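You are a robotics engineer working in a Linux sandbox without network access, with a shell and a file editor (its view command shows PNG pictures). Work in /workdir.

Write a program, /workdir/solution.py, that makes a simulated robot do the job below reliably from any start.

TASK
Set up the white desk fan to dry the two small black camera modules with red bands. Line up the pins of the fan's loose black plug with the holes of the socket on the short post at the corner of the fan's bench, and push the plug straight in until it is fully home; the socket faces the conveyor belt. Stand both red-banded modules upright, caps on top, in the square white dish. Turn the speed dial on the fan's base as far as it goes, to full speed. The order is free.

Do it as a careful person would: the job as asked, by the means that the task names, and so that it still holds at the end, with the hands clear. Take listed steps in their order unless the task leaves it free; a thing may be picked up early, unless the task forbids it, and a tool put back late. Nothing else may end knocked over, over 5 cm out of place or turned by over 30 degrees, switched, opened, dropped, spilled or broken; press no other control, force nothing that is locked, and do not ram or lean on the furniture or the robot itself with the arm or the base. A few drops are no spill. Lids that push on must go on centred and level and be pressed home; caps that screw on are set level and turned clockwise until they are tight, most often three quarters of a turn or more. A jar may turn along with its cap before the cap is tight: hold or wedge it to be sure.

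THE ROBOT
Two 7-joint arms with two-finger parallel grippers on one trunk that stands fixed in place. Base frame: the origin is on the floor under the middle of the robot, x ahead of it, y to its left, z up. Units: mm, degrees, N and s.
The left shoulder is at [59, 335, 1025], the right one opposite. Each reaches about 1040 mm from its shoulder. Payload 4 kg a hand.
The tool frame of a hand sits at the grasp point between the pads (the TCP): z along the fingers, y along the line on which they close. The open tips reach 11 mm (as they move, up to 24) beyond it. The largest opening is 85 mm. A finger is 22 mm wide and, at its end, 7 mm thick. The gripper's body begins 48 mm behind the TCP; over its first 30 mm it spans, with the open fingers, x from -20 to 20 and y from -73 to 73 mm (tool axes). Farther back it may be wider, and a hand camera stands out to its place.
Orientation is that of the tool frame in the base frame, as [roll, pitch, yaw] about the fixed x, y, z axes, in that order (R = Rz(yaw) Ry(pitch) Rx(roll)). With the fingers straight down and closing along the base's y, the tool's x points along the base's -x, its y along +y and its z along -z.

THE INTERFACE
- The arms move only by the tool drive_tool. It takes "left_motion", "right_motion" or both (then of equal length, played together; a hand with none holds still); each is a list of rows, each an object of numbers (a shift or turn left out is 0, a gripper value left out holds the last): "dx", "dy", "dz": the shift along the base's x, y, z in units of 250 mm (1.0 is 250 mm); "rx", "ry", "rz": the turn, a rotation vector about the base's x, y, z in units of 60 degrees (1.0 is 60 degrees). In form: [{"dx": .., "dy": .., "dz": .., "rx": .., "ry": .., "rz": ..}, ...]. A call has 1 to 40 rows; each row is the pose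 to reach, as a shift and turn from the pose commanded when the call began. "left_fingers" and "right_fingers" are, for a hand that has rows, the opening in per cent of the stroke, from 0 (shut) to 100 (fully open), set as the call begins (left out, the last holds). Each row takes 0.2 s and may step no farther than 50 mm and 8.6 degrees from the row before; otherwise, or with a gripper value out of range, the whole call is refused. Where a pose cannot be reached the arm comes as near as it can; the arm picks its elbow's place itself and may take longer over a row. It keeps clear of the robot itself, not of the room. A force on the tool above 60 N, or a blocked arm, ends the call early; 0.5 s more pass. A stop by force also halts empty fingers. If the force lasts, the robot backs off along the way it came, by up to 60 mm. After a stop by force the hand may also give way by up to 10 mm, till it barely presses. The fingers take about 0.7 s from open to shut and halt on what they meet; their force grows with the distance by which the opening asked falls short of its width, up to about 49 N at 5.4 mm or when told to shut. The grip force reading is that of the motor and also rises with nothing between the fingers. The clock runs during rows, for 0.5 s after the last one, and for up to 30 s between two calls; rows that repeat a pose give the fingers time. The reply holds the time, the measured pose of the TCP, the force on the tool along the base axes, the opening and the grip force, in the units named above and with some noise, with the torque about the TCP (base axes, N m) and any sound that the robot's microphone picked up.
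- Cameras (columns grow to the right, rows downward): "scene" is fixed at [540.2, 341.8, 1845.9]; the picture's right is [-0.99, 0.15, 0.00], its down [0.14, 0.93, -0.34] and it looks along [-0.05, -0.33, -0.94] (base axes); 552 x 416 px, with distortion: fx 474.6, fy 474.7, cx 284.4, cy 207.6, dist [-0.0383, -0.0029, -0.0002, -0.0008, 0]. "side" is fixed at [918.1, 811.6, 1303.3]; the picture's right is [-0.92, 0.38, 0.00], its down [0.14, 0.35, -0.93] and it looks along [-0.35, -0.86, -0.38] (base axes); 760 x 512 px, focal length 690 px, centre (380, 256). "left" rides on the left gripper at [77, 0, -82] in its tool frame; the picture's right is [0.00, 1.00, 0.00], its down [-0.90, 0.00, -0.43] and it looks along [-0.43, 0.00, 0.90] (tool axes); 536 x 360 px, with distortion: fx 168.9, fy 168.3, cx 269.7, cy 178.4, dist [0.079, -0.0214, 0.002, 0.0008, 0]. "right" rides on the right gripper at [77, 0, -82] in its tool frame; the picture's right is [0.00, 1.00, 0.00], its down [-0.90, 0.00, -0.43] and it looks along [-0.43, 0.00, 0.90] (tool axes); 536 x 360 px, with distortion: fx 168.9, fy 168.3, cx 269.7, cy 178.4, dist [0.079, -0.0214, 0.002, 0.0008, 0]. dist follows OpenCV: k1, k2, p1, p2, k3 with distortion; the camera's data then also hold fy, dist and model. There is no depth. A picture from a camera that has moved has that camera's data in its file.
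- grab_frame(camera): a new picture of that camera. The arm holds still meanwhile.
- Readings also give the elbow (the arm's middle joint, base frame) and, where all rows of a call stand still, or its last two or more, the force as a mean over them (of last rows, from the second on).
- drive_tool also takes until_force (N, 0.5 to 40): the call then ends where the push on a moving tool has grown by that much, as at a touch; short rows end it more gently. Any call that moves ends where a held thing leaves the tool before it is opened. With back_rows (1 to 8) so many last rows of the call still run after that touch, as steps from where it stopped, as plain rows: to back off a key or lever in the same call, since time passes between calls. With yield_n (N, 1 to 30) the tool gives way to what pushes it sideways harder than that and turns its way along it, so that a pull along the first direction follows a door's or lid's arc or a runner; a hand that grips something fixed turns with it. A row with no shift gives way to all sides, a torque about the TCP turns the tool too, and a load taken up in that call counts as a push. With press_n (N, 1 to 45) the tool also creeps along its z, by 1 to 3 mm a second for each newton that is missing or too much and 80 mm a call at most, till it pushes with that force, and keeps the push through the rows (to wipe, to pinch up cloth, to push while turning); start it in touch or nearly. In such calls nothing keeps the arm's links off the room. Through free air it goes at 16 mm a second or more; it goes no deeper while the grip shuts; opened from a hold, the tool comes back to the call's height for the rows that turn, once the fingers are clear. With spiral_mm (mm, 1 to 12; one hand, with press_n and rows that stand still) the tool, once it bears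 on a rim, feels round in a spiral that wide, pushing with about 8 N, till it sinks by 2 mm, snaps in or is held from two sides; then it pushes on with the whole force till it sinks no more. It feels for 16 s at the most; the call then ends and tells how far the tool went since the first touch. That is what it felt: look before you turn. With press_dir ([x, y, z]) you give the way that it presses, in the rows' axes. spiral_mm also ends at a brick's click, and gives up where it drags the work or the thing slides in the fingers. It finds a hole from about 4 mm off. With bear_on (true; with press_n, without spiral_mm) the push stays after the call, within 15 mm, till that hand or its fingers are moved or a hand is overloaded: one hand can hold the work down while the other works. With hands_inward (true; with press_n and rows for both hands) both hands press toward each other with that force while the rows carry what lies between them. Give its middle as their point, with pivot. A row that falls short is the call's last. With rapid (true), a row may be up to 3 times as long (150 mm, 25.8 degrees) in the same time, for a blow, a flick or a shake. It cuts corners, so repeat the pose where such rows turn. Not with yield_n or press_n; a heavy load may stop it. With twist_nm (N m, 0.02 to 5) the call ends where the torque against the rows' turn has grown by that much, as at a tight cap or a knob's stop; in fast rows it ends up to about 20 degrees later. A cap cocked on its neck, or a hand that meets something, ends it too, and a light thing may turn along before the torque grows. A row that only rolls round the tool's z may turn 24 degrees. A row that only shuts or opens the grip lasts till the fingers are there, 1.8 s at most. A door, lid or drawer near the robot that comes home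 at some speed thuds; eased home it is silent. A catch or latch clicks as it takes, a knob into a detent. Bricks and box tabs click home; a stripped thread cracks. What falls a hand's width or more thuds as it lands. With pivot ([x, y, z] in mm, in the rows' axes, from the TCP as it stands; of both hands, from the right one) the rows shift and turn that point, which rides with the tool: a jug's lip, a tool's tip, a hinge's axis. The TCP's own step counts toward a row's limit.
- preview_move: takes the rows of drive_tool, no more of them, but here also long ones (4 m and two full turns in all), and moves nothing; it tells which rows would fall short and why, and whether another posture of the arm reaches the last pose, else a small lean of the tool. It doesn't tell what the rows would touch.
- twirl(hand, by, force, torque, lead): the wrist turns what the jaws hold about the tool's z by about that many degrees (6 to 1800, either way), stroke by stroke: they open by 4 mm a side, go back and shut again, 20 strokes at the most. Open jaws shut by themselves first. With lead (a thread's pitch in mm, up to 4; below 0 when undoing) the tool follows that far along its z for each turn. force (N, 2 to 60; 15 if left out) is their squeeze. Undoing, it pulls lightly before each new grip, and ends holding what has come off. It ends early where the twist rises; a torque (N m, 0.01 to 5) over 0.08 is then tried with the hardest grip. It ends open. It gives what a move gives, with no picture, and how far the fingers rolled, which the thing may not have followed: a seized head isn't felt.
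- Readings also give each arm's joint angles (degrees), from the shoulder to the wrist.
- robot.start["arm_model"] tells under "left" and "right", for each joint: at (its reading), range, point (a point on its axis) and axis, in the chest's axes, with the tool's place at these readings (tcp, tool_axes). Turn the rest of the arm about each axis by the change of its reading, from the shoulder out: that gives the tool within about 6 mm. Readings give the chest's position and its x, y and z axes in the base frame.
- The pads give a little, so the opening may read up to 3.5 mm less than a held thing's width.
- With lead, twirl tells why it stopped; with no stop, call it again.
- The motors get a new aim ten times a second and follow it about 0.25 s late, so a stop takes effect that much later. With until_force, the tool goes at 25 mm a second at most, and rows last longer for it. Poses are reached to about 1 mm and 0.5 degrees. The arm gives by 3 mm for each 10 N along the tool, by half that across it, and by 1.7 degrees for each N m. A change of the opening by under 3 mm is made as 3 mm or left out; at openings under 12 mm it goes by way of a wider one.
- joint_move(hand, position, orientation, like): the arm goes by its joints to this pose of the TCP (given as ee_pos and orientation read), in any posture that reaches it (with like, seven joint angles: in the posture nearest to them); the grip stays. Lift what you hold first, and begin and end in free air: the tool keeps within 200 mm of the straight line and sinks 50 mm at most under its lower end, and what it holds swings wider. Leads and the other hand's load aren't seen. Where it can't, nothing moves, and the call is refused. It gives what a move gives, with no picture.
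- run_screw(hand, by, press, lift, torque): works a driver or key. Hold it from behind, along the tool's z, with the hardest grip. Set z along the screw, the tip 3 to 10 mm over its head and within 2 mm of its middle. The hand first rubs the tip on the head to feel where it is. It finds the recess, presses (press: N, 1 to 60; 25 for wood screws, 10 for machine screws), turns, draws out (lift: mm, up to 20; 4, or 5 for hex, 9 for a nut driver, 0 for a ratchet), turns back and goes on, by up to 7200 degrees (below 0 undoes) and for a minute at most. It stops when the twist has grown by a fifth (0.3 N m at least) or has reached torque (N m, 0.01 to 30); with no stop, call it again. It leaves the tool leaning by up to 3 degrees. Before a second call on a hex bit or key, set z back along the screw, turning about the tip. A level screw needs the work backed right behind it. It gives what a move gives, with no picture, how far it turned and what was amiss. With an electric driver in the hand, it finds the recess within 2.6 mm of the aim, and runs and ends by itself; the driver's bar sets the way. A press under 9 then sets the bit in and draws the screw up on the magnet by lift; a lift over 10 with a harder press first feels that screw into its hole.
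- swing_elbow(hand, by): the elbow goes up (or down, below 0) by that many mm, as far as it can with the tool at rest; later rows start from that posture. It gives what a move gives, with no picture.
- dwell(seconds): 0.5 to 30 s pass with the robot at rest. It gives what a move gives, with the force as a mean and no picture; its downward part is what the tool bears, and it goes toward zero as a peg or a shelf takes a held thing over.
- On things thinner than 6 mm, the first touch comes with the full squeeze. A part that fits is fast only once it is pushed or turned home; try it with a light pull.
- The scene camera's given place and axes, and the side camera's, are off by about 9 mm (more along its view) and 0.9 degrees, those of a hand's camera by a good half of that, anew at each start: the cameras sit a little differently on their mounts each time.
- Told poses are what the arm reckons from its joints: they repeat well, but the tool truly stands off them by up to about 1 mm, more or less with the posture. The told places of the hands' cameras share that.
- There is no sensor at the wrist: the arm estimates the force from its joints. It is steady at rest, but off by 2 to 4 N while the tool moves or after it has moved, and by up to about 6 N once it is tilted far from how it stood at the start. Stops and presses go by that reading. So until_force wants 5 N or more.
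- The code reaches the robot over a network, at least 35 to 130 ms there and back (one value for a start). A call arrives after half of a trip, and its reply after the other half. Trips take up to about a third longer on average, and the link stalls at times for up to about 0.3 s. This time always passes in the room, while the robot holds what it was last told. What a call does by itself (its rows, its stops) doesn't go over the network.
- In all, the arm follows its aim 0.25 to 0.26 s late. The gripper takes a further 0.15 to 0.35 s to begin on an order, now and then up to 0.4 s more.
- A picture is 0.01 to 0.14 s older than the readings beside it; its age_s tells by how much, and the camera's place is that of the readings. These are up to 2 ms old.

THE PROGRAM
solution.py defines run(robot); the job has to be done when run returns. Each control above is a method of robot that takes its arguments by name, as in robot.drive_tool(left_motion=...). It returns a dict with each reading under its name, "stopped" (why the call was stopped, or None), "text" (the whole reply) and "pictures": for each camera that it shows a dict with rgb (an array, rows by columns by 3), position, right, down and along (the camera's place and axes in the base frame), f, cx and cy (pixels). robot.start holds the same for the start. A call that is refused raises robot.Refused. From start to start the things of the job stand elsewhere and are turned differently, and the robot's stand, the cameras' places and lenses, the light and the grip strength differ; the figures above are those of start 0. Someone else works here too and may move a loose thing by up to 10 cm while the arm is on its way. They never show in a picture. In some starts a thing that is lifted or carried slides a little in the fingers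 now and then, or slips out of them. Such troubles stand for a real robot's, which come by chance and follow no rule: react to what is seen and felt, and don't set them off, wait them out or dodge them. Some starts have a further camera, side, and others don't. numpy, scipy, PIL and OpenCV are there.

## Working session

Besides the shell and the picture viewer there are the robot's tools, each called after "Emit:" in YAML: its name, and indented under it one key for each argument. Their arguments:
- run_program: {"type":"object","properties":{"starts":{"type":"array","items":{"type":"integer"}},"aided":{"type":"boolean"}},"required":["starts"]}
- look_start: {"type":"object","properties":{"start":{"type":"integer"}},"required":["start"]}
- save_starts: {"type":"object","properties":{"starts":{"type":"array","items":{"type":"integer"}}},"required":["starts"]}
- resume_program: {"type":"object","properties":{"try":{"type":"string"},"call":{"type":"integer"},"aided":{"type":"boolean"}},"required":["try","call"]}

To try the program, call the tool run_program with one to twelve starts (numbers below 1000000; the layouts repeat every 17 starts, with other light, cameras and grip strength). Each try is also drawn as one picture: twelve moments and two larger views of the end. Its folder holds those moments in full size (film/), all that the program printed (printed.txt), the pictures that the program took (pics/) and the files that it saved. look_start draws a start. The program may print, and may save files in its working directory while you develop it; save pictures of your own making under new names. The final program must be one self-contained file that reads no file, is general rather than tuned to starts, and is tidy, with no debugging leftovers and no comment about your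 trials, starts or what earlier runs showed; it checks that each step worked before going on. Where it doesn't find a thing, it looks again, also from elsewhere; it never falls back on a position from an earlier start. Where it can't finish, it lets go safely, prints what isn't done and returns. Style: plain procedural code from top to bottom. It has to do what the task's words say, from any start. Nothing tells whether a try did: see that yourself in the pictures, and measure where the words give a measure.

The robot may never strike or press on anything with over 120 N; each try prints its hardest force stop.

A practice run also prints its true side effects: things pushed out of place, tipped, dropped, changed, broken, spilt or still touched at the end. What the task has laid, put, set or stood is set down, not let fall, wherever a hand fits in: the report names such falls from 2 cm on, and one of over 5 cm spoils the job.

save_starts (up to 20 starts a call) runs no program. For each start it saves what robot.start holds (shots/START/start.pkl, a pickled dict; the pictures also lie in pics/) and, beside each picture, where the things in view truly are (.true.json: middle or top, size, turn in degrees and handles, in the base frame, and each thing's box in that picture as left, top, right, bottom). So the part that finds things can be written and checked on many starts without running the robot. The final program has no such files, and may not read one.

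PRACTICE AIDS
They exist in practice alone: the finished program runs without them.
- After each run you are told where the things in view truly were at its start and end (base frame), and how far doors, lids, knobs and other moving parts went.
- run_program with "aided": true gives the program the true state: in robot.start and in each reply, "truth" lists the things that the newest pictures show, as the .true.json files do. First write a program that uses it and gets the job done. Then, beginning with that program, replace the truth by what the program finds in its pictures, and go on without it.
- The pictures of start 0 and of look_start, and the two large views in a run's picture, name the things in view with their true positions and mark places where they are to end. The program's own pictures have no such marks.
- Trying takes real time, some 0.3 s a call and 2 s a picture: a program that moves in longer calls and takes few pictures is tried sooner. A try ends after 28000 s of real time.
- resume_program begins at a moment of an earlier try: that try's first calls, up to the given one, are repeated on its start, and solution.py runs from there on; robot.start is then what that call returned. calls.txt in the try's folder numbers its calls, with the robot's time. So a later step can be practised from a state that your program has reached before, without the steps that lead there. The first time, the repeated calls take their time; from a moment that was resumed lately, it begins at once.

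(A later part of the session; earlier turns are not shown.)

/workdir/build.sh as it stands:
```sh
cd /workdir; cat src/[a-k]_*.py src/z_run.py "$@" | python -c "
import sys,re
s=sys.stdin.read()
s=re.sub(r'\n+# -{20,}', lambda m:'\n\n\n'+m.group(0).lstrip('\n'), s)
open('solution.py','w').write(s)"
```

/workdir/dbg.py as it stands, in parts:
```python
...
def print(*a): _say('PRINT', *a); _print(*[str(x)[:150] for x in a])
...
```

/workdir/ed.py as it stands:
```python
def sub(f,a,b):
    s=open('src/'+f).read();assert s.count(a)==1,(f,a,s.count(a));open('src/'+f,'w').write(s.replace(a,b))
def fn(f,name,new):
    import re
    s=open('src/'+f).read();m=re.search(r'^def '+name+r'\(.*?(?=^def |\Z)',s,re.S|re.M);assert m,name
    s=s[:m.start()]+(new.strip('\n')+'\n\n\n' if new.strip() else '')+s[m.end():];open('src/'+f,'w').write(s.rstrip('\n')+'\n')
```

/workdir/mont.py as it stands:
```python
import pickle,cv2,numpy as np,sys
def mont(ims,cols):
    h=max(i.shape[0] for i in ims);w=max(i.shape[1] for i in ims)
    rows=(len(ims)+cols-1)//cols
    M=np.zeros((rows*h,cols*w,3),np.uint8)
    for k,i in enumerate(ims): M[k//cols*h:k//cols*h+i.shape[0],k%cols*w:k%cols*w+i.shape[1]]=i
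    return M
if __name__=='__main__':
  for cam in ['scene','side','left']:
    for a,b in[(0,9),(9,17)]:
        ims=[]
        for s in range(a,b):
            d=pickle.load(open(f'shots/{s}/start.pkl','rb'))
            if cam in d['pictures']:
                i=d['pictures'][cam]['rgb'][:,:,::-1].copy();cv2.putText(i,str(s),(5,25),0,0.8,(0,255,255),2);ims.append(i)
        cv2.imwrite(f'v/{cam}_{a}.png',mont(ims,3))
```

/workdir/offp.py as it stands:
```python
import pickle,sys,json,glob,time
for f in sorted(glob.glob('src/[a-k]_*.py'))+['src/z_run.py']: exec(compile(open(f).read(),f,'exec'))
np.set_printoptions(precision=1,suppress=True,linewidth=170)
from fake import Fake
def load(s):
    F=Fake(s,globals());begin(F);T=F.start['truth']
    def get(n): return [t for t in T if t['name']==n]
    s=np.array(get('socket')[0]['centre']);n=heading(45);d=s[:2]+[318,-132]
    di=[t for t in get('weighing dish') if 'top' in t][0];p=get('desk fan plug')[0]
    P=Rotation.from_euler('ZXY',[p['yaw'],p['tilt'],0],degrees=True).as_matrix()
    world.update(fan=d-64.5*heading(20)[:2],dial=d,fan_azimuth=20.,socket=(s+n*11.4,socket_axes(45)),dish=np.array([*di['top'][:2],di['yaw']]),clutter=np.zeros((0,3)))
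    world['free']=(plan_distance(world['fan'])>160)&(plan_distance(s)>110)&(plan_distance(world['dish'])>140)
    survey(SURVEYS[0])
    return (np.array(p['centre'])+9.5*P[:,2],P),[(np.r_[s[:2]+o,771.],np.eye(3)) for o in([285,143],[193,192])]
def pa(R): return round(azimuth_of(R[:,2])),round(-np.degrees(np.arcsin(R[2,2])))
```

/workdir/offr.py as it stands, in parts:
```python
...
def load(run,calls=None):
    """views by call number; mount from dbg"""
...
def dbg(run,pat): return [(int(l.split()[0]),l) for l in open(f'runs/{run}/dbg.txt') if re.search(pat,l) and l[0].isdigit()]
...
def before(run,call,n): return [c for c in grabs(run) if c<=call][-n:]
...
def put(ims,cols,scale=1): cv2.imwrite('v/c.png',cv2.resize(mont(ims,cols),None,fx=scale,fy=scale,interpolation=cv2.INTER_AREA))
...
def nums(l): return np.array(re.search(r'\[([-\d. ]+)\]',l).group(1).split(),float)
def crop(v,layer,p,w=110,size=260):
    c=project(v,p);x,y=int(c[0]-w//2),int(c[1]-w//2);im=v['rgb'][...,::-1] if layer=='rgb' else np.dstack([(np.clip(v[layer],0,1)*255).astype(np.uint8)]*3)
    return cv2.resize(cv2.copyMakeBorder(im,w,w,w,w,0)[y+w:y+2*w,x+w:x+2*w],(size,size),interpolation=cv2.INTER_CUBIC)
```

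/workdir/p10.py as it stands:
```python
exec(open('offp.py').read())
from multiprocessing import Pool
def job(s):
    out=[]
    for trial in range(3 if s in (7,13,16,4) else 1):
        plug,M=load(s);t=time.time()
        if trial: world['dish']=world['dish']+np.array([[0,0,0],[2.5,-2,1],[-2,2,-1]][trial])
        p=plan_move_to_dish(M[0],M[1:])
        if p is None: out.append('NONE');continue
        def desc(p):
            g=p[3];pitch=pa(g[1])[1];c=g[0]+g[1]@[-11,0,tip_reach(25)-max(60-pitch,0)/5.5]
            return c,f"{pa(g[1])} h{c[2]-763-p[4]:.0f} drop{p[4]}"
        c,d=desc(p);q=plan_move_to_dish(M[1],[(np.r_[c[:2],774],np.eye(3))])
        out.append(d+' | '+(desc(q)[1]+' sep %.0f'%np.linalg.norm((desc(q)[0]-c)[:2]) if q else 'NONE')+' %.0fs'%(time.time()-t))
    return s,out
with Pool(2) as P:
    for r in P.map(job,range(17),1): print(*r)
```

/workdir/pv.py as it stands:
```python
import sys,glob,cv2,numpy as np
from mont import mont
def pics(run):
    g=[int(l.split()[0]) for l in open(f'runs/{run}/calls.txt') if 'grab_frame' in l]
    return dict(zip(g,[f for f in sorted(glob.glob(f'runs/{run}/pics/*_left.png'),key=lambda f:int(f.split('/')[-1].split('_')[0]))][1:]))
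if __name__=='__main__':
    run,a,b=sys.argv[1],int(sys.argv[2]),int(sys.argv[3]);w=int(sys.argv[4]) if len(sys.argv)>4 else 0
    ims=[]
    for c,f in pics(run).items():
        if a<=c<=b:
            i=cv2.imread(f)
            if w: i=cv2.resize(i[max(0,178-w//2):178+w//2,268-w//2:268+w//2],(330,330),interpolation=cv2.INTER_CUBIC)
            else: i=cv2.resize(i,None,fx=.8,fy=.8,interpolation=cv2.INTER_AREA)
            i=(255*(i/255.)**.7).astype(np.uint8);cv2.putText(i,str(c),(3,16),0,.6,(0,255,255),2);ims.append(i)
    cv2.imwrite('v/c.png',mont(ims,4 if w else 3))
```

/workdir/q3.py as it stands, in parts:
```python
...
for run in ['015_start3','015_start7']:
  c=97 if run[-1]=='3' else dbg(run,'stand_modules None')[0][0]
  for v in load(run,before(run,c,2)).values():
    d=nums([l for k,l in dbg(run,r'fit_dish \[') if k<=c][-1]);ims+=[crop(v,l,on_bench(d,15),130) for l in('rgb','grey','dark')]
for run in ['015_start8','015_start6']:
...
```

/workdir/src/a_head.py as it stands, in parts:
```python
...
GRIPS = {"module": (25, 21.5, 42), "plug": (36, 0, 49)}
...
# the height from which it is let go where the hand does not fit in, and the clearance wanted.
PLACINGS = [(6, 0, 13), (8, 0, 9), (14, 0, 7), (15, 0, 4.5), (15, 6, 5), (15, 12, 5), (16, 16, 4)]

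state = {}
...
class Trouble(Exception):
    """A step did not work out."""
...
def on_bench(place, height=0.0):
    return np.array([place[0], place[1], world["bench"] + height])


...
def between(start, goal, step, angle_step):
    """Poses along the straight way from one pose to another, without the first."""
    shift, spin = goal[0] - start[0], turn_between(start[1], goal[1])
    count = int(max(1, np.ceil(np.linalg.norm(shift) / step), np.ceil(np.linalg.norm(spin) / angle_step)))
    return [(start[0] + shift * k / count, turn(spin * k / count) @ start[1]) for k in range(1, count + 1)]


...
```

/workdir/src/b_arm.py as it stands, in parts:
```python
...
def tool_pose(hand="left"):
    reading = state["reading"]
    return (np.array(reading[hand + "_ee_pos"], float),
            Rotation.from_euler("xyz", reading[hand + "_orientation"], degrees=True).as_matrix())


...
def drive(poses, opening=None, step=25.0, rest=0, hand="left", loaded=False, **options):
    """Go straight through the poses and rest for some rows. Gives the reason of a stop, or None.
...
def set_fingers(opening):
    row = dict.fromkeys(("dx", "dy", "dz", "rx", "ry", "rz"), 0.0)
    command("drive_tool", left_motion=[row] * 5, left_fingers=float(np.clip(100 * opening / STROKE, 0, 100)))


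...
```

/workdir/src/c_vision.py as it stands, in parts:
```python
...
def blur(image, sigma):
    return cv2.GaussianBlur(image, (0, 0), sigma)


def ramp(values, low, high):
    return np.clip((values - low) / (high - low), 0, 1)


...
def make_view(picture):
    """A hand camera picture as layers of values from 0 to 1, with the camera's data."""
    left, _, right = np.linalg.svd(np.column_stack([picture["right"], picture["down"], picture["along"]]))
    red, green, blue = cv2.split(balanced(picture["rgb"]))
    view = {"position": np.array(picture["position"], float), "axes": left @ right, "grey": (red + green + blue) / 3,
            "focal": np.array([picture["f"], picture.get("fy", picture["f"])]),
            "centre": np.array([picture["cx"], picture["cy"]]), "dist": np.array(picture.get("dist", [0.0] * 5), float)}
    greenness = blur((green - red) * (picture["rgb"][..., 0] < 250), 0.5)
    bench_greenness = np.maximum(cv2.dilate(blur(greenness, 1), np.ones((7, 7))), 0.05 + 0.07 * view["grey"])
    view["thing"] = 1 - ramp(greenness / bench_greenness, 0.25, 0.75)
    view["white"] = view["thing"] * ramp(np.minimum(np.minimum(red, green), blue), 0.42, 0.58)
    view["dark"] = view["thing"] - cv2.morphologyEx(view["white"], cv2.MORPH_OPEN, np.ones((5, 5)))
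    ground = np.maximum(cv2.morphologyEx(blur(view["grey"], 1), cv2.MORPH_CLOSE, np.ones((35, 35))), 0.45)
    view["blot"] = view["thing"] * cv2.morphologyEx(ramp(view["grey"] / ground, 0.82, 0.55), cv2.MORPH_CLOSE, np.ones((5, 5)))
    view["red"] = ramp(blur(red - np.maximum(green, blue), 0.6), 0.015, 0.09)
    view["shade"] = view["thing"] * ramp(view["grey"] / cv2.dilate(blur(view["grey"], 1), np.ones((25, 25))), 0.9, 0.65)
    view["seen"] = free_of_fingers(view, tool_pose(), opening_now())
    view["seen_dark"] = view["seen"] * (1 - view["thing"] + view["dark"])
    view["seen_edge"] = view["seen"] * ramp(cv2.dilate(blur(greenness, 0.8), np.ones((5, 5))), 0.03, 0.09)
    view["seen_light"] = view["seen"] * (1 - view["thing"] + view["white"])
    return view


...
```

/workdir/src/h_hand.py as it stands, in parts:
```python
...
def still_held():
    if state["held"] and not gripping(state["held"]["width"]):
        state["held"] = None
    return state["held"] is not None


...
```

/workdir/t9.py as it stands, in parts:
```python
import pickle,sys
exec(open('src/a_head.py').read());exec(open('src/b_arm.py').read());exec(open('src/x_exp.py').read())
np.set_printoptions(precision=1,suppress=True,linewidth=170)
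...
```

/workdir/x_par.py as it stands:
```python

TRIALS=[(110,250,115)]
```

```bash
cd /workdir && python - <<'E'
from ed import *
sub('a_head.py',"PLACINGS = [(6, 0, 13), (8, 0, 9), (14, 0, 7), (15, 0, 4.5), (15, 6, 5), (15, 12, 5), (16, 16, 4)]","PLACINGS = [(6, 0, 13), (8, 0, 9), (13, 0, 7), (14.5, 0, 4.5), (14.5, 6, 4.5), (14.5, 12, 4.5), (14.5, 16, 4), (16, 17, 3)]")
E
sed -i 's/for r in P.map(job,range(17),1)/for r in P.map(job,[4,6,7,10,13,16],1)/; s/range(3 if s in (7,13,16,4) else 1)/range(3)/' p10.py; time OMP_NUM_THREADS=1 python p10.py
```

```text
4 ['(-34, 50) h13 drop0 | (-34, 45) h8 drop0 sep 38 5s', '(-34, 50) h13 drop0 | (-34, 45) h8 drop0 sep 36 5s', '(-42, 50) h13 drop0 | (-34, 45) h8 drop0 sep 38 5s']
6 ['(-36, 45) h14 drop6 | (-36, 40) h13 drop0 sep 45 6s', '(-36, 45) h14 drop6 | (-36, 40) h13 drop0 sep 47 5s', '(-35, 40) h14 drop0 | (-35, 45) h14 drop0 sep 34 5s']
7 ['(-29, 35) h14 drop12 | (-21, 45) h14 drop12 sep 44 6s', '(-21, 35) h14 drop12 | (-29, 35) h14 drop12 sep 36 6s', '(-29, 35) h14 drop12 | (-21, 45) h14 drop12 sep 36 6s']
10 ['(-33, 45) h14 drop0 | (-25, 40) h13 drop0 sep 34 6s', '(-25, 40) h14 drop0 | (-33, 45) h13 drop0 sep 34 6s', '(-25, 45) h14 drop0 | (-25, 50) h14 drop0 sep 34 6s']
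13 ['(-22, 35) h14 drop16 | (-30, 40) h14 drop16 sep 32 6s', '(-30, 30) h14 drop16 | (-30, 40) h14 drop16 sep 37 5s', '(-30, 35) h14 drop16 | (-30, 35) h14 drop16 sep 31 5s']
16 ['(-31, 50) h14 drop0 | (-31, 45) h13 drop0 sep 41 6s', '(-23, 50) h14 drop0 | (-23, 45) h8 drop0 sep 43 5s', '(-31, 50) h14 drop0 | (-23, 45) h8 drop0 sep 40 5s']
real	0m53.706s
user	1m42.499s
sys	0m1.512s
```

```bash
cd /workdir && bash build.sh dbg.py
```

```text
(no output)
```

Emit:
run_program:
  starts: [47,64,37,39,40,42,43,44,45,48,49,58]

```text
start 47: the program ran to its end; ended at 433 s after 205 calls; force stops 0; side effects: none; picture: runs/027_start47/film.png
truly, at the start (base frame, mm): desk fan plug middle [487.0, 166.0, 781.0], turned 70.0 degrees; socket middle [387.0, 34.0, 845.0], turned 135.0 degrees; red-banded reject module middle [672.0, 177.0, 770.0], turned 135.0 degrees; weighing dish top [999.0, -39.0, 763.0], turned 121.0 degrees; red-banded reject module middle [580.0, 226.0, 770.0], turned 135.0 degrees; desk fan speed dial middle [705.0, -98.0, 807.0], turned to 0.0 degrees (shut 0.0, open 120.0); desk fan vanes middle [678.0, -108.0, 1025.0], turned to -0.0 degrees (shut 0.0, open 180.0); desk fan middle [639.0, -122.0, 959.0], turned 110.0 degrees; desk fan cord middle [547.0, 73.0, 788.0]; round cap middle [580.0, 226.0, 777.0], turned 135.0 degrees
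truly, at the end (base frame, mm): desk fan plug middle [397.0, 44.0, 845.0], turned 135.0 degrees; socket middle [387.0, 34.0, 845.0], turned 135.0 degrees; red-banded reject module middle [980.0, -29.0, 774.0], turned 157.0 degrees; weighing dish top [999.0, -39.0, 763.0], turned 121.0 degrees; red-banded reject module middle [1008.0, -4.0, 774.0], turned -156.0 degrees; desk fan speed dial middle [704.0, -98.0, 807.0], turned to 120.0 degrees (shut 0.0, open 120.0); desk fan cord middle [490.0, 24.0, 782.0]
truly, parts that move: desk fan speed dial turns from 0 (shut) to 120 (open) degrees: 0 at the start, 0 to 120 on the way, 120 at the end; desk fan vanes turns from 0 (shut) to 180 (open) degrees: -0 at the start, -0 to 330853 on the way, 330853 at the end; belt speed dial turns from 0 (shut) to 180 (open) degrees: 0 at the start, 0 to 0 on the way, 0 at the end; belt main switch turns from 0 (shut) to 90 (open) degrees: 0 at the start, 0 to 0 on the way, 0 at the end; tester hood turns from 0 (shut) to 105 (open) degrees: -0 at the start, -0 to -0 on the way, -0 at the end
All done.

start 64: the program ran to its end; ended at 461 s after 216 calls; force stops 0; side effects: none; picture: runs/027_start64/film.png
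truly, at the start (base frame, mm): desk fan plug middle [487.0, 166.0, 781.0], turned 70.0 degrees; socket middle [387.0, 34.0, 845.0], turned 135.0 degrees; red-banded reject module middle [672.0, 177.0, 770.0], turned 135.0 degrees; weighing dish top [999.0, -39.0, 763.0], turned 121.0 degrees; red-banded reject module middle [580.0, 226.0, 770.0], turned 135.0 degrees; desk fan speed dial middle [705.0, -98.0, 807.0], turned to 0.0 degrees (shut 0.0, open 120.0); desk fan vanes middle [678.0, -108.0, 1025.0], turned to -0.0 degrees (shut 0.0, open 180.0); desk fan cord middle [547.0, 73.0, 788.0]; round cap middle [580.0, 226.0, 777.0], turned 135.0 degrees; desk fan middle [639.0, -122.0, 959.0], turned 110.0 degrees
truly, at the end (base frame, mm): desk fan plug middle [397.0, 43.0, 845.0], turned 135.0 degrees; socket middle [387.0, 34.0, 845.0], turned 135.0 degrees; red-banded reject module middle [988.0, -58.0, 774.0], turned 135.0 degrees; weighing dish top [999.0, -39.0, 763.0], turned 121.0 degrees; red-banded reject module middle [980.0, -28.0, 774.0], turned 179.0 degrees; desk fan speed dial middle [704.0, -97.0, 807.0], turned to 120.0 degrees (shut 0.0, open 120.0); desk fan cord middle [490.0, 24.0, 782.0]; desk fan vanes middle [678.0, -107.0, 1025.0], turned to 351916.4 degrees (shut 0.0, open 180.0)
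truly, parts that move: desk fan speed dial turns from 0 (shut) to 120 (open) degrees: 0 at the start, 0 to 120 on the way, 120 at the end; desk fan vanes turns from 0 (shut) to 180 (open) degrees: -0 at the start, -0 to 351916 on the way, 351916 at the end; belt speed dial turns from 0 (shut) to 180 (open) degrees: 0 at the start, 0 to 0 on the way, 0 at the end; emergency stop knob slides from 0 (shut) to 7 (open) mm: 0 at the start, 0 to 0 on the way, 0 at the end
All done.

start 37: the program ran to its end; ended at 445 s after 213 calls; force stops 0; side effects: none; picture: runs/027_start37/film.png
truly, at the start (base frame, mm): desk fan plug middle [494.0, 99.0, 779.0], turned -100.0 degrees; socket middle [352.0, -1.0, 845.0], turned 135.0 degrees; red-banded reject module middle [636.0, 141.0, 770.0], turned 135.0 degrees; weighing dish top [830.0, 6.0, 763.0], turned 118.0 degrees; red-banded reject module middle [544.0, 191.0, 770.0], turned 135.0 degrees; desk fan speed dial middle [669.0, -133.0, 807.0], turned to 0.0 degrees (shut 0.0, open 120.0); desk fan vanes middle [643.0, -143.0, 1025.0], turned to -0.0 degrees (shut 0.0, open 180.0); desk fan middle [604.0, -157.0, 959.0], turned 110.0 degrees
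truly, at the end (base frame, mm): desk fan plug middle [362.0, 9.0, 845.0], turned 136.0 degrees; socket middle [352.0, -1.0, 845.0], turned 135.0 degrees; red-banded reject module middle [819.0, 12.0, 774.0], turned 156.0 degrees; weighing dish top [830.0, 6.0, 763.0], turned 118.0 degrees; red-banded reject module middle [852.0, -1.0, 774.0], turned 155.0 degrees; desk fan speed dial middle [669.0, -133.0, 807.0], turned to 120.0 degrees (shut 0.0, open 120.0); desk fan vanes middle [642.0, -143.0, 1025.0], turned to 355127.5 degrees (shut 0.0, open 180.0)
truly, parts that move: desk fan speed dial turns from 0 (shut) to 120 (open) degrees: 0 at the start, 0 to 120 on the way, 120 at the end; desk fan vanes turns from 0 (shut) to 180 (open) degrees: -0 at the start, -0 to 355128 on the way, 355128 at the end; belt speed dial turns from 0 (shut) to 180 (open) degrees: 0 at the start, 0 to 0 on the way, 0 at the end; belt main switch turns from 0 (shut) to 90 (open) degrees: 0 at the start, 0 to 0 on the way, 0 at the end; emergency stop knob slides from 0 (shut) to 7 (open) mm: 0 at the start, 0 to 0 on the way, 0 at the end; tester hood turns from 0 (shut) to 105 (open) degrees: -0 at the start, -0 to -0 on the way, -0 at the end
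All done.

start 39: the program ran to its end; ended at 421 s after 210 calls; force stops 0; side effects: none; picture: runs/027_start39/film.png
truly, at the start (base frame, mm): desk fan plug middle [561.0, 105.0, 781.0], turned 113.0 degrees; socket middle [423.0, -1.0, 845.0], turned 135.0 degrees; red-banded reject module middle [707.0, 141.0, 770.0], turned 135.0 degrees; weighing dish top [856.0, 97.0, 763.0], turned -97.0 degrees; red-banded reject module middle [615.0, 191.0, 770.0], turned 135.0 degrees; desk fan speed dial middle [740.0, -133.0, 807.0], turned to 0.0 degrees (shut 0.0, open 120.0); desk fan vanes middle [713.0, -143.0, 1025.0], turned to -0.0 degrees (shut 0.0, open 180.0); round cap middle [615.0, 191.0, 777.0], turned 135.0 degrees
truly, at the end (base frame, mm): desk fan plug middle [433.0, 8.0, 845.0], turned 135.0 degrees; socket middle [423.0, -1.0, 845.0], turned 135.0 degrees; red-banded reject module middle [837.0, 95.0, 774.0], turned 155.0 degrees; weighing dish top [856.0, 97.0, 763.0], turned -97.0 degrees; red-banded reject module middle [875.0, 93.0, 774.0], turned 155.0 degrees; desk fan speed dial middle [740.0, -133.0, 807.0], turned to 120.0 degrees (shut 0.0, open 120.0); desk fan cord middle [532.0, -1.0, 770.0]
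truly, parts that move: desk fan speed dial turns from 0 (shut) to 120 (open) degrees: 0 at the start, 0 to 120 on the way, 120 at the end; desk fan vanes turns from 0 (shut) to 180 (open) degrees: -0 at the start, -0 to 304190 on the way, 304190 at the end; belt speed dial turns from 0 (shut) to 180 (open) degrees: 0 at the start, 0 to 0 on the way, 0 at the end; tester hood turns from 0 (shut) to 105 (open) degrees: -0 at the start, -0 to -0 on the way, -0 at the end; emergency stop knob slides from 0 (shut) to 7 (open) mm: 0 at the start, 0 to 0 on the way, 0 at the end
All done.

start 40: the program ran to its end; ended at 493 s after 233 calls; force stops 0; side effects: none; picture: runs/027_start40/film.png
truly, at the start (base frame, mm): desk fan plug middle [482.0, 138.0, 781.0], turned 82.0 degrees; socket middle [352.0, -1.0, 845.0], turned 135.0 degrees; red-banded reject module middle [636.0, 141.0, 770.0], turned 135.0 degrees; weighing dish top [907.0, -106.0, 763.0], turned -119.0 degrees; red-banded reject module middle [544.0, 191.0, 770.0], turned 135.0 degrees; desk fan speed dial middle [669.0, -133.0, 807.0], turned to 0.0 degrees (shut 0.0, open 120.0); desk fan vanes middle [643.0, -143.0, 1025.0], turned to -0.0 degrees (shut 0.0, open 180.0); desk fan middle [604.0, -157.0, 959.0], turned 110.0 degrees; round cap middle [544.0, 191.0, 777.0], turned 135.0 degrees
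truly, at the end (base frame, mm): desk fan plug middle [362.0, 9.0, 845.0], turned 136.0 degrees; socket middle [352.0, -1.0, 845.0], turned 135.0 degrees; red-banded reject module middle [919.0, -126.0, 774.0], turned 154.0 degrees; weighing dish top [907.0, -106.0, 763.0], turned -119.0 degrees; red-banded reject module middle [895.0, -103.0, 774.0], turned 155.0 degrees; desk fan speed dial middle [669.0, -132.0, 807.0], turned to 120.0 degrees (shut 0.0, open 120.0); desk fan vanes middle [642.0, -142.0, 1025.0], turned to 322507.5 degrees (shut 0.0, open 180.0)
truly, parts that move: desk fan speed dial turns from 0 (shut) to 120 (open) degrees: 0 at the start, 0 to 120 on the way, 120 at the end; desk fan vanes turns from 0 (shut) to 180 (open) degrees: -0 at the start, -0 to 322508 on the way, 322508 at the end; belt speed dial turns from 0 (shut) to 180 (open) degrees: 0 at the start, 0 to 0 on the way, 0 at the end; belt main switch turns from 0 (shut) to 90 (open) degrees: 0 at the start, 0 to 0 on the way, 0 at the end; emergency stop knob slides from 0 (shut) to 7 (open) mm: 0 at the start, 0 to 0 on the way, 0 at the end
plug_in: the plug slipped out of the fingers
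All done.

start 42: the program ran to its end; ended at 413 s after 201 calls; force stops 0; side effects: none; picture: runs/027_start42/film.png
truly, at the start (base frame, mm): desk fan plug middle [507.0, 152.0, 781.0], turned 69.0 degrees; socket middle [352.0, -1.0, 845.0], turned 135.0 degrees; red-banded reject module middle [636.0, 141.0, 770.0], turned 135.0 degrees; weighing dish top [826.0, 55.0, 763.0], turned 63.0 degrees; red-banded reject module middle [544.0, 191.0, 770.0], turned 135.0 degrees; desk fan speed dial middle [669.0, -133.0, 807.0], turned to 0.0 degrees (shut 0.0, open 120.0); desk fan vanes middle [643.0, -143.0, 1025.0], turned to -0.0 degrees (shut 0.0, open 180.0); desk fan middle [604.0, -157.0, 959.0], turned 110.0 degrees; round cap middle [544.0, 191.0, 777.0], turned 135.0 degrees; desk fan cord middle [551.0, 45.0, 769.0]; round cap middle [636.0, 141.0, 777.0], turned 135.0 degrees
truly, at the end (base frame, mm): desk fan plug middle [362.0, 8.0, 845.0], turned 135.0 degrees; socket middle [352.0, -1.0, 845.0], turned 135.0 degrees; red-banded reject module middle [809.0, 64.0, 774.0], turned 155.0 degrees; weighing dish top [826.0, 55.0, 763.0], turned 63.0 degrees; red-banded reject module middle [844.0, 49.0, 774.0], turned 69.0 degrees; desk fan speed dial middle [669.0, -133.0, 807.0], turned to 120.0 degrees (shut 0.0, open 120.0); desk fan cord middle [452.0, -9.0, 770.0]; desk fan vanes middle [642.0, -142.0, 1025.0], turned to 307585.0 degrees (shut 0.0, open 180.0)
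truly, parts that move: desk fan speed dial turns from 0 (shut) to 120 (open) degrees: 0 at the start, 0 to 120 on the way, 120 at the end; desk fan vanes turns from 0 (shut) to 180 (open) degrees: -0 at the start, -0 to 307585 on the way, 307585 at the end; belt speed dial turns from 0 (shut) to 180 (open) degrees: 0 at the start, 0 to 0 on the way, 0 at the end; belt stop button slides from 0 (shut) to 4 (open) mm: -0 at the start, -0 to -0 on the way, -0 at the end; emergency stop knob slides from 0 (shut) to 7 (open) mm: 0 at the start, 0 to 0 on the way, 0 at the end; belt main switch turns from 0 (shut) to 90 (open) degrees: 0 at the start, 0 to 0 on the way, 0 at the end
All done.

start 43: the program ran to its end; ended at 469 s after 218 calls; force stops 0; side effects: none; picture: runs/027_start43/film.png
truly, at the start (base frame, mm): desk fan plug middle [537.0, 172.0, 780.0], turned -107.0 degrees; socket middle [352.0, 69.0, 845.0], turned 135.0 degrees; red-banded reject module middle [636.0, 212.0, 770.0], turned 135.0 degrees; weighing dish top [809.0, 74.0, 763.0], turned 54.0 degrees; red-banded reject module middle [544.0, 262.0, 770.0], turned 135.0 degrees; desk fan speed dial middle [669.0, -63.0, 807.0], turned to 0.0 degrees (shut 0.0, open 120.0); desk fan vanes middle [643.0, -72.0, 1025.0], turned to -0.0 degrees (shut 0.0, open 180.0); desk fan middle [604.0, -87.0, 959.0], turned 110.0 degrees
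truly, at the end (base frame, mm): desk fan plug middle [362.0, 79.0, 845.0], turned 136.0 degrees; socket middle [352.0, 69.0, 845.0], turned 135.0 degrees; red-banded reject module middle [795.0, 89.0, 774.0], turned 135.0 degrees; weighing dish top [809.0, 74.0, 763.0], turned 55.0 degrees; red-banded reject module middle [826.0, 62.0, 774.0], turned 136.0 degrees; desk fan speed dial middle [669.0, -62.0, 807.0], turned to 120.0 degrees (shut 0.0, open 120.0)
truly, parts that move: desk fan speed dial turns from 0 (shut) to 120 (open) degrees: 0 at the start, 0 to 120 on the way, 120 at the end; desk fan vanes turns from 0 (shut) to 180 (open) degrees: -0 at the start, -0 to 311298 on the way, 311298 at the end; belt speed dial turns from 0 (shut) to 180 (open) degrees: 0 at the start, 0 to 0 on the way, 0 at the end; belt main switch turns from 0 (shut) to 90 (open) degrees: 0 at the start, 0 to 0 on the way, 0 at the end; emergency stop knob slides from 0 (shut) to 7 (open) mm: 0 at the start, 0 to 0 on the way, 0 at the end; belt stop button slides from 0 (shut) to 4 (open) mm: -0 at the start, -0 to -0 on the way, -0 at the end; belt start button slides from 0 (shut) to 4 (open) mm: -0 at the start, -0 to -0 on the way, -0 at the end
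All done.

start 44: the program ran to its end; ended at 444 s after 205 calls; force stops 0; side effects: none; picture: runs/027_start44/film.png
truly, at the start (base frame, mm): desk fan plug middle [667.0, 71.0, 781.0], turned 24.0 degrees; socket middle [352.0, -1.0, 845.0], turned 135.0 degrees; red-banded reject module middle [636.0, 141.0, 770.0], turned 135.0 degrees; weighing dish top [907.0, -66.0, 763.0], turned -155.0 degrees; red-banded reject module middle [544.0, 191.0, 770.0], turned 135.0 degrees; desk fan speed dial middle [669.0, -133.0, 807.0], turned to 0.0 degrees (shut 0.0, open 120.0); desk fan vanes middle [643.0, -143.0, 1025.0], turned to -0.0 degrees (shut 0.0, open 180.0); desk fan middle [604.0, -157.0, 959.0], turned 110.0 degrees; desk fan cord middle [602.0, -8.0, 767.0]
truly, at the end (base frame, mm): desk fan plug middle [362.0, 9.0, 845.0], turned 136.0 degrees; socket middle [352.0, -1.0, 845.0], turned 135.0 degrees; red-banded reject module middle [901.0, -61.0, 774.0], turned 175.0 degrees; weighing dish top [907.0, -66.0, 763.0], turned -155.0 degrees; red-banded reject module middle [935.0, -76.0, 774.0], turned 155.0 degrees; desk fan speed dial middle [669.0, -133.0, 807.0], turned to 120.0 degrees (shut 0.0, open 120.0)
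truly, parts that move: desk fan speed dial turns from 0 (shut) to 120 (open) degrees: 0 at the start, 0 to 120 on the way, 120 at the end; desk fan vanes turns from 0 (shut) to 180 (open) degrees: -0 at the start, -0 to 304263 on the way, 304263 at the end; belt speed dial turns from 0 (shut) to 180 (open) degrees: 0 at the start, 0 to 0 on the way, 0 at the end; belt main switch turns from 0 (shut) to 90 (open) degrees: 0 at the start, 0 to 0 on the way, 0 at the end; belt stop button slides from 0 (shut) to 4 (open) mm: -0 at the start, -0 to -0 on the way, -0 at the end; emergency stop knob slides from 0 (shut) to 7 (open) mm: 0 at the start, 0 to 0 on the way, 0 at the end
All done.

start 45: the program ran to its end; ended at 447 s after 212 calls; force stops 0; side effects: none; picture: runs/027_start45/film.png
truly, at the start (base frame, mm): desk fan plug middle [563.0, 122.0, 781.0], turned 2.0 degrees; socket middle [352.0, -1.0, 845.0], turned 135.0 degrees; red-banded reject module middle [636.0, 141.0, 770.0], turned 135.0 degrees; weighing dish top [784.0, 114.0, 763.0], turned -14.0 degrees; red-banded reject module middle [544.0, 191.0, 770.0], turned 135.0 degrees; desk fan speed dial middle [669.0, -133.0, 807.0], turned to 0.0 degrees (shut 0.0, open 120.0); desk fan vanes middle [643.0, -143.0, 1025.0], turned to -0.0 degrees (shut 0.0, open 180.0); desk fan middle [604.0, -157.0, 959.0], turned 110.0 degrees; desk fan cord middle [537.0, 23.0, 787.0]
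truly, at the end (base frame, mm): desk fan plug middle [362.0, 8.0, 845.0], turned 134.0 degrees; socket middle [352.0, -1.0, 845.0], turned 135.0 degrees; red-banded reject module middle [764.0, 115.0, 774.0], turned -160.0 degrees; weighing dish top [784.0, 114.0, 763.0], turned -14.0 degrees; red-banded reject module middle [804.0, 109.0, 774.0], turned 155.0 degrees; desk fan speed dial middle [669.0, -133.0, 807.0], turned to 120.0 degrees (shut 0.0, open 120.0)
truly, parts that move: desk fan speed dial turns from 0 (shut) to 120 (open) degrees: 0 at the start, 0 to 120 on the way, 120 at the end; desk fan vanes turns from 0 (shut) to 180 (open) degrees: -0 at the start, -0 to 342339 on the way, 342339 at the end; belt speed dial turns from 0 (shut) to 180 (open) degrees: 0 at the start, 0 to 0 on the way, 0 at the end; belt main switch turns from 0 (shut) to 90 (open) degrees: 0 at the start, 0 to 0 on the way, 0 at the end; belt stop button slides from 0 (shut) to 4 (open) mm: -0 at the start, -0 to -0 on the way, -0 at the end; emergency stop knob slides from 0 (shut) to 7 (open) mm: 0 at the start, 0 to 0 on the way, 0 at the end
All done.

start 48: the program ran to its end; ended at 458 s after 225 calls; force stops 0; side effects: none; picture: runs/027_start48/film.png
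truly, at the start (base frame, mm): desk fan plug middle [576.0, 137.0, 781.0], turned 42.0 degrees; socket middle [387.0, 34.0, 845.0], turned 135.0 degrees; red-banded reject module middle [672.0, 177.0, 770.0], turned 135.0 degrees; weighing dish top [856.0, 78.0, 763.0], turned -37.0 degrees; red-banded reject module middle [580.0, 226.0, 770.0], turned 135.0 degrees; desk fan speed dial middle [705.0, -98.0, 807.0], turned to 0.0 degrees (shut 0.0, open 120.0); desk fan vanes middle [678.0, -108.0, 1025.0], turned to -0.0 degrees (shut 0.0, open 180.0); round cap middle [580.0, 226.0, 777.0], turned 135.0 degrees; desk fan middle [639.0, -122.0, 959.0], turned 110.0 degrees; desk fan cord middle [581.0, 59.0, 791.0]; round cap middle [672.0, 177.0, 777.0], turned 135.0 degrees
truly, at the end (base frame, mm): desk fan plug middle [398.0, 45.0, 845.0], turned 136.0 degrees; socket middle [387.0, 34.0, 845.0], turned 135.0 degrees; red-banded reject module middle [841.0, 90.0, 774.0], turned 134.0 degrees; weighing dish top [856.0, 78.0, 763.0], turned -37.0 degrees; red-banded reject module middle [874.0, 70.0, 774.0], turned 135.0 degrees; desk fan speed dial middle [705.0, -98.0, 807.0], turned to 120.0 degrees (shut 0.0, open 120.0); desk fan cord middle [492.0, 25.0, 786.0]
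truly, parts that move: desk fan speed dial turns from 0 (shut) to 120 (open) degrees: 0 at the start, 0 to 120 on the way, 120 at the end; desk fan vanes turns from 0 (shut) to 180 (open) degrees: -0 at the start, -0 to 298962 on the way, 298962 at the end; belt speed dial turns from 0 (shut) to 180 (open) degrees: 0 at the start, 0 to 0 on the way, 0 at the end; emergency stop knob slides from 0 (shut) to 7 (open) mm: 0 at the start, 0 to 0 on the way, 0 at the end
stand_modules: a module is not where it was put
All done.

start 49: the program ran to its end; ended at 452 s after 215 calls; force stops 0; side effects: none; picture: runs/027_start49/film.png
truly, at the start (base frame, mm): desk fan plug middle [465.0, 22.0, 781.0], turned -76.0 degrees; socket middle [423.0, -72.0, 845.0], turned 135.0 degrees; red-banded reject module middle [707.0, 71.0, 770.0], turned 135.0 degrees; weighing dish top [829.0, 52.0, 763.0], turned -36.0 degrees; red-banded reject module middle [615.0, 120.0, 770.0], turned 135.0 degrees; desk fan speed dial middle [740.0, -204.0, 807.0], turned to 0.0 degrees (shut 0.0, open 120.0); desk fan vanes middle [713.0, -214.0, 1025.0], turned to -0.0 degrees (shut 0.0, open 180.0); desk fan middle [674.0, -228.0, 959.0], turned 110.0 degrees; round cap middle [615.0, 120.0, 777.0], turned 135.0 degrees; desk fan cord middle [525.0, -63.0, 780.0]
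truly, at the end (base frame, mm): desk fan plug middle [433.0, -62.0, 845.0], turned 135.0 degrees; socket middle [423.0, -72.0, 845.0], turned 135.0 degrees; red-banded reject module middle [813.0, 63.0, 774.0], turned 139.0 degrees; weighing dish top [829.0, 52.0, 763.0], turned -36.0 degrees; red-banded reject module middle [849.0, 43.0, 774.0], turned 155.0 degrees; desk fan speed dial middle [740.0, -204.0, 807.0], turned to 120.0 degrees (shut 0.0, open 120.0); desk fan cord middle [521.0, -79.0, 784.0]
truly, parts that move: desk fan speed dial turns from 0 (shut) to 120 (open) degrees: 0 at the start, 0 to 120 on the way, 120 at the end; desk fan vanes turns from 0 (shut) to 180 (open) degrees: -0 at the start, -0 to 345272 on the way, 345272 at the end; belt speed dial turns from 0 (shut) to 180 (open) degrees: 0 at the start, 0 to 0 on the way, 0 at the end; belt main switch turns from 0 (shut) to 90 (open) degrees: 0 at the start, 0 to 0 on the way, 0 at the end; belt stop button slides from 0 (shut) to 4 (open) mm: -0 at the start, -0 to -0 on the way, -0 at the end; belt start button slides from 0 (shut) to 4 (open) mm: -0 at the start, -0 to -0 on the way, -0 at the end
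All done.

start 58: the program ran to its end; ended at 423 s after 205 calls; force stops 0; side effects: none; picture: runs/027_start58/film.png
truly, at the start (base frame, mm): desk fan plug middle [709.0, 100.0, 780.0], turned 68.0 degrees; socket middle [387.0, 34.0, 845.0], turned 135.0 degrees; red-banded reject module middle [672.0, 177.0, 770.0], turned 135.0 degrees; weighing dish top [990.0, -17.0, 763.0], turned 115.0 degrees; red-banded reject module middle [580.0, 226.0, 770.0], turned 135.0 degrees; desk fan speed dial middle [705.0, -98.0, 807.0], turned to 0.0 degrees (shut 0.0, open 120.0); desk fan vanes middle [678.0, -108.0, 1025.0], turned to -0.0 degrees (shut 0.0, open 180.0); desk fan middle [639.0, -122.0, 959.0], turned 110.0 degrees; round cap middle [580.0, 226.0, 777.0], turned 135.0 degrees; desk fan cord middle [669.0, 29.0, 767.0]
truly, at the end (base frame, mm): desk fan plug middle [397.0, 43.0, 845.0], turned 135.0 degrees; socket middle [387.0, 34.0, 845.0], turned 135.0 degrees; red-banded reject module middle [977.0, -36.0, 774.0], turned 150.0 degrees; weighing dish top [990.0, -17.0, 763.0], turned 115.0 degrees; red-banded reject module middle [965.0, -8.0, 774.0], turned 160.0 degrees; desk fan speed dial middle [705.0, -98.0, 807.0], turned to 120.0 degrees (shut 0.0, open 120.0); desk fan cord middle [502.0, 36.0, 770.0]; desk fan vanes middle [678.0, -108.0, 1025.0], turned to 320246.5 degrees (shut 0.0, open 180.0)
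truly, parts that move: desk fan speed dial turns from 0 (shut) to 120 (open) degrees: 0 at the start, 0 to 120 on the way, 120 at the end; desk fan vanes turns from 0 (shut) to 180 (open) degrees: -0 at the start, -0 to 320246 on the way, 320246 at the end; belt speed dial turns from 0 (shut) to 180 (open) degrees: 0 at the start, 0 to 0 on the way, 0 at the end; emergency stop knob slides from 0 (shut) to 7 (open) mm: 0 at the start, 0 to 0 on the way, 0 at the end
All done.
```

```bash
cd /workdir && grep -h "push_in\|plug_seen" runs/027_*/dbg.txt runs/025_*/dbg.txt | grep push_in | cut -c1-120; grep -v "calibrate" runs/027_start48/dbg.txt | cut -c1-170 | sed -n 12,45p; grep -h "locate_dial" runs/027_*/dbg.txt | awk '{printf "%.0f ", $4}'
```

```text
141 t=293 push_in True ((4.909546571445896), ([-0.01, -0.57,  1.44]), True)
141 t=288 push_in True ((5.431859239393271), ([0.6 , 1.05, 1.33]), True)
168 t=362 push_in True ((4.860033210656675), ([0.51, 0.3 , 0.55]), True)
137 t=286 push_in True ((5.3270943123100984), ([-0.03, -0.82, -0.19]), True)
151 t=332 push_in True ((3.9453763686889274), ([-0.34,  0.07, -0.37]), True)
140 t=313 push_in True ((1.4410026556948394), ([0.09, 0.17, 1.44]), True)
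140 t=298 push_in True ((-0.23081560046817218), ([-0.83, -0.52, -0.16]), True)
138 t=296 push_in True ((0.14392692148728778), ([-0.71,  0.91,  0.14]), True)
159 t=331 push_in True ((2.82366010471984), ([ 0.27, -0.45,  2.75]), True)
139 t=296 push_in True ((6.113904789083999), ([1.  , 1.1 , 1.38]), True)
139 t=289 push_in True ((3.633651345034683), ([-0.14,  0.28, -0.68]), True)
149 t=323 push_in True ((4.432473866305382), ([-0.15,  0.45,  0.4 ]), True)
141 t=297 push_in True ((5.665792134101109), ([ 0.91, -0.33,  0.29]), True)
143 t=293 push_in True ((8.088458140883738), ([0.13, 1.13, 0.52]), True)
143 t=292 push_in True ((3.9445557907163704), ([ 0.4 , -0.28, -0.23]), True)
144 t=292 push_in True ((2.0674067251937704), ([0.18, 0.32, 1.43]), True)
136 t=302 push_in True ((3.7237730594688108), ([ 0.13, -1.14, -0.16]), True)
170 t=365 push_in True ((1.881442663245543), ([-0.15,  0.25,  1.88]), True)
362 t=845 push_in True ((4.198756793900981), ([-0.58,  0.17,  0.31]), True)
178 t=380 push_in True ((0.506175648784596), ([ 0.2 , -1.34,  0.51]), True)
39 t=67 fit_module <[578.3 226.2 770.2] yaw 36 z [0.0, 0.0, 1.0]> (([ 47.16,  73.2 , 145.8 ]), (0.108533904), (0.61154824))
39 t=67 fit_module None (([645.88, 590.49, 604.1 ]), (0.9564286), (2.8137946))
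39 t=67 fit_module None (([904.08, 848.75, 871.05]), (1.0157545), (2.9402))
47 t=86 fit_module <[669.9 176.1 770.2] yaw 11 z [0.0, 0.0, 1.0]> (([ 58.26, 170.3 , 329.35]), (0.08281089), (0.3141023))
57 t=110 fit_module <[578.5 225.7 770.2] yaw -4 z [0.0, 0.0, 1.0]> (([ 89.52, 256.65, 362.06]), (0.070131674), (0.38885954))
57 t=110 plan_move_to_dish True 
62 t=125 still_there True [0.11]
64 t=131 pick_up False 
67 t=135 fit_dish [854.4  77.3  54. ] [0.01]
69 t=137 drive_tool STOP stopped in row 8 (left hand): the force on the tool changed by as much as was asked;   [839.3  88.7 795. ] [0.2 1.  0.7] 26.1
69 t=139 lower_to 0.3417216670121661 
78 t=156 fit_dish [855.1  77.9  53.7] [0.01]
78 t=156 module_places [[836.  90.], [713. -48.], [ 977. -222.], [1076.  -93.], [887. -15.]] 
78 t=156 fit_module None (([2879.49, 2929.54, 3150.85]), (0.039781574), (1.2719667))
78 t=156 PRINT stand_modules: a module is not where it was put
88 t=173 fit_fan [ 646.2 -119.9] [0.06]
88 t=173 fit_dish [854.   81.1  53.5] [0.02]
93 t=182 fit_dish [855.   78.   53.6] [0.01]
93 t=182 module_places [[836.  90.], [713. -48.], [ 977. -222.], [1079.  -96.], [728. -66.]] 
93 t=182 fit_module <[839.1  89.3 773.2] yaw 0 z [0.0, 0.0, 1.0]> (([1521.42, 1574.61, 1789.49]), (0.037702486), (0.7561085))
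93 t=182 fit_module <[839.1  89.3 773.2] yaw -0 z [0.0, 0.0, 1.0]> (([1575.48, 1627.55, 1842.71]), (0.037427627), (0.757566))
93 t=182 module_places [[656. 375.], [842.  90.], [578. 228.], [ 971. -201.], [1073.  -81.]] 
93 t=182 fit_module None (([1028.58,  976.05,  803.35]), (0.6133779), (1.4135699))
93 t=182 fit_module <[579.  226.9 770.2] yaw 28 z [0.0, 0.0, 1.0]> (([ 47.19,  73.39, 152.  ]), (0.1013937), (0.6605503))
93 t=182 fit_module None (([719.11, 665.16, 682.7 ]), (0.9909251), (2.6848762))
93 t=182 fit_module None (([1074.36, 1044.35, 1042.82]), (0.9888243), (5.1971927))
101 t=206 fit_module <[579.  226.4 770.2] yaw -0 z [0.0, 0.0, 1.0]> (([ 74.38, 258.27, 347.39]), (0.06593706), (0.37323833))
101 t=206 plan_move_to_dish True 
104 t=214 still_there True [0.07]
106 t=221 pick_up False 
109 t=227 fit_dish [854.8  76.5  53.8] [0.]
111 t=229 drive_tool STOP stopped in row 8 (left hand): the force on the tool changed by as much as was asked;   [871.4  69.7 794.6] [-0.7  1.8  1.9] 26.1
111 t=231 lower_to 0.06118688404842487 
120 t=247 fit_dish [855.2  78.   53.8] [0.01]
1 -4 121 11 8 122 4 -1 122 8 3 120 8 4 119 7 2 120 7 5 120 0 1 118 12 2 118 0 4 120 7 7 120 7 3 122 
```

```bash
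cd /workdir && cat > r8.py <<'E'
from offr import *
ims=[]
for run,call in [('027_start48',78),('027_start48',120),('027_start47',None),('027_start40',None),('027_start39',None)]:
    if call is None: call=dbg(run,'stand_modules None')[0][0]
    G=before(run,call,2);V=load(run,G);d=nums([l for c,l in dbg(run,r'fit_dish \[') if c==call][0])
    for c in G:
        ims+=[crop(V[c],l,on_bench(d,10),w=120,size=200) for l in ('rgb','red','blot')]
put(ims,6)
E
python r8.py
```

```text
(no output)
```

View /workdir/v/c.png

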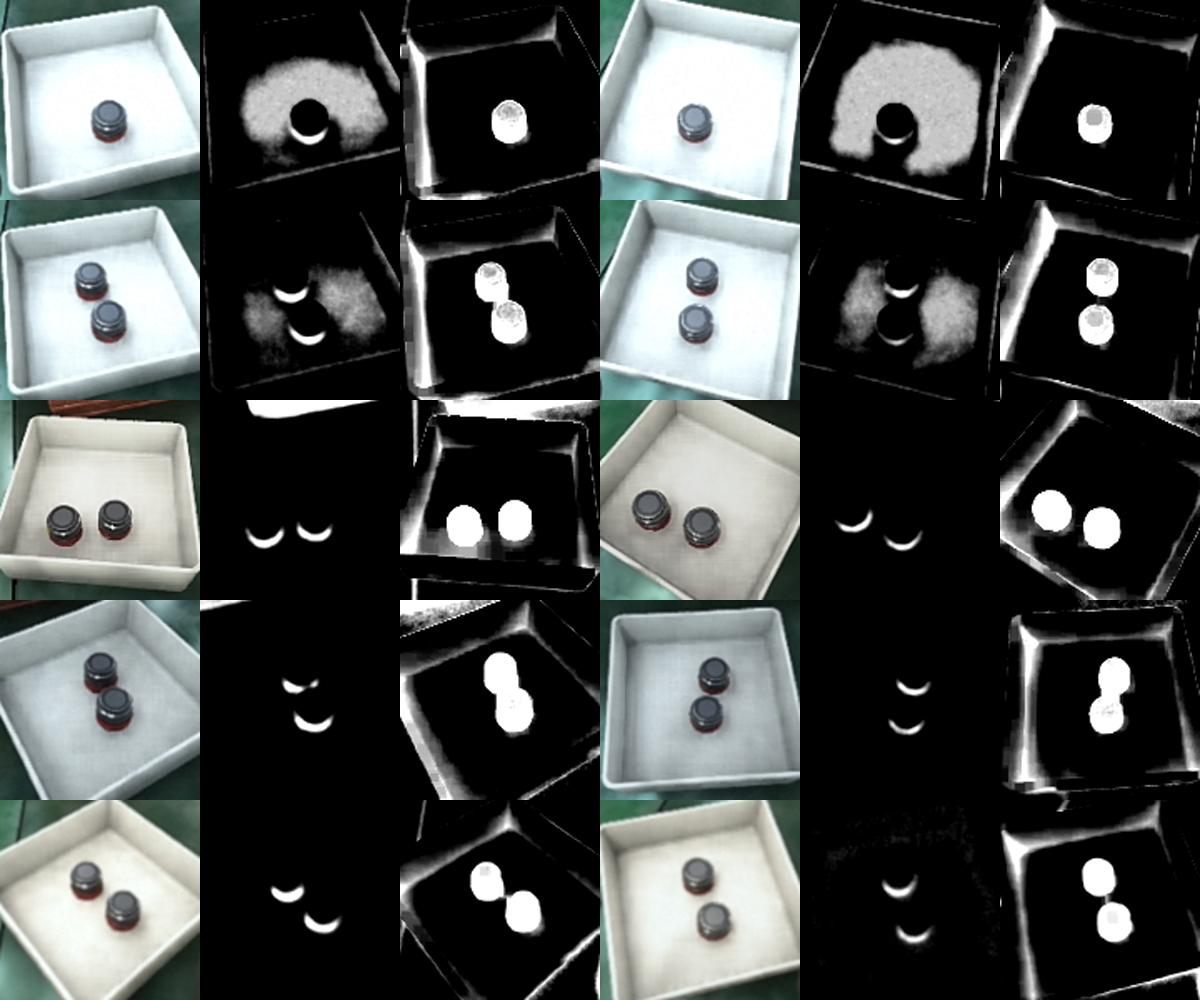

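```bash
cd /workdir && python - <<'E'
from ed import *
sub('c_vision.py','view["red"] = ramp(blur(red - np.maximum(green, blue), 0.6), 0.015, 0.09)','view["red"] = ramp(blur(red - np.maximum(green, blue), 0.6), 0.015, 0.09) * ramp(green, 0.8, 0.6)')
E
cat > x_drop.py <<'E'


_carry = carry
_drops = {"module": DROPS[0], "plug": DROPS[1]}
def carry(poses, **options):
    name = state["held"]["name"]
    if "rng" not in state:
        state["rng"] = np.random.default_rng(int(state["robot"].start["pictures"]["left"]["rgb"].sum()) + SEED)
    rng = state["rng"]
    if _drops[name] <= 0:
        return _carry(poses, **options)
    _drops[name] -= 1
    fine = [p for a, b in zip([tool_pose()] + poses, poses) for p in between(a, b, 15, 6)]
    k = int(len(fine) * rng.uniform(*PART[name]))
    drive(fine[:max(k, 1)], **options)
    at = tool_pose()[0]
    drive(fine[k:k + 3] or [fine[-1]], GRIPS[name][0] + 8, rest=3, **options)
    set_fingers(GRIPS[name][1])
    print("TEST DROP", name, k, len(fine), at.round())
    if not still_held():
        raise Trouble(f"the {name} slipped out of the fingers")
    return _carry(fine[k + 3:], **options)
E
printf '\n\nDROPS=(2,1)\nSEED=0\nPART={"module":(0.45,1.0),"plug":(0.3,1.0)}\n' > x_par.py; bash build.sh dbg.py x_par.py x_drop.py; python r8.py
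```

```text
(no output)
```

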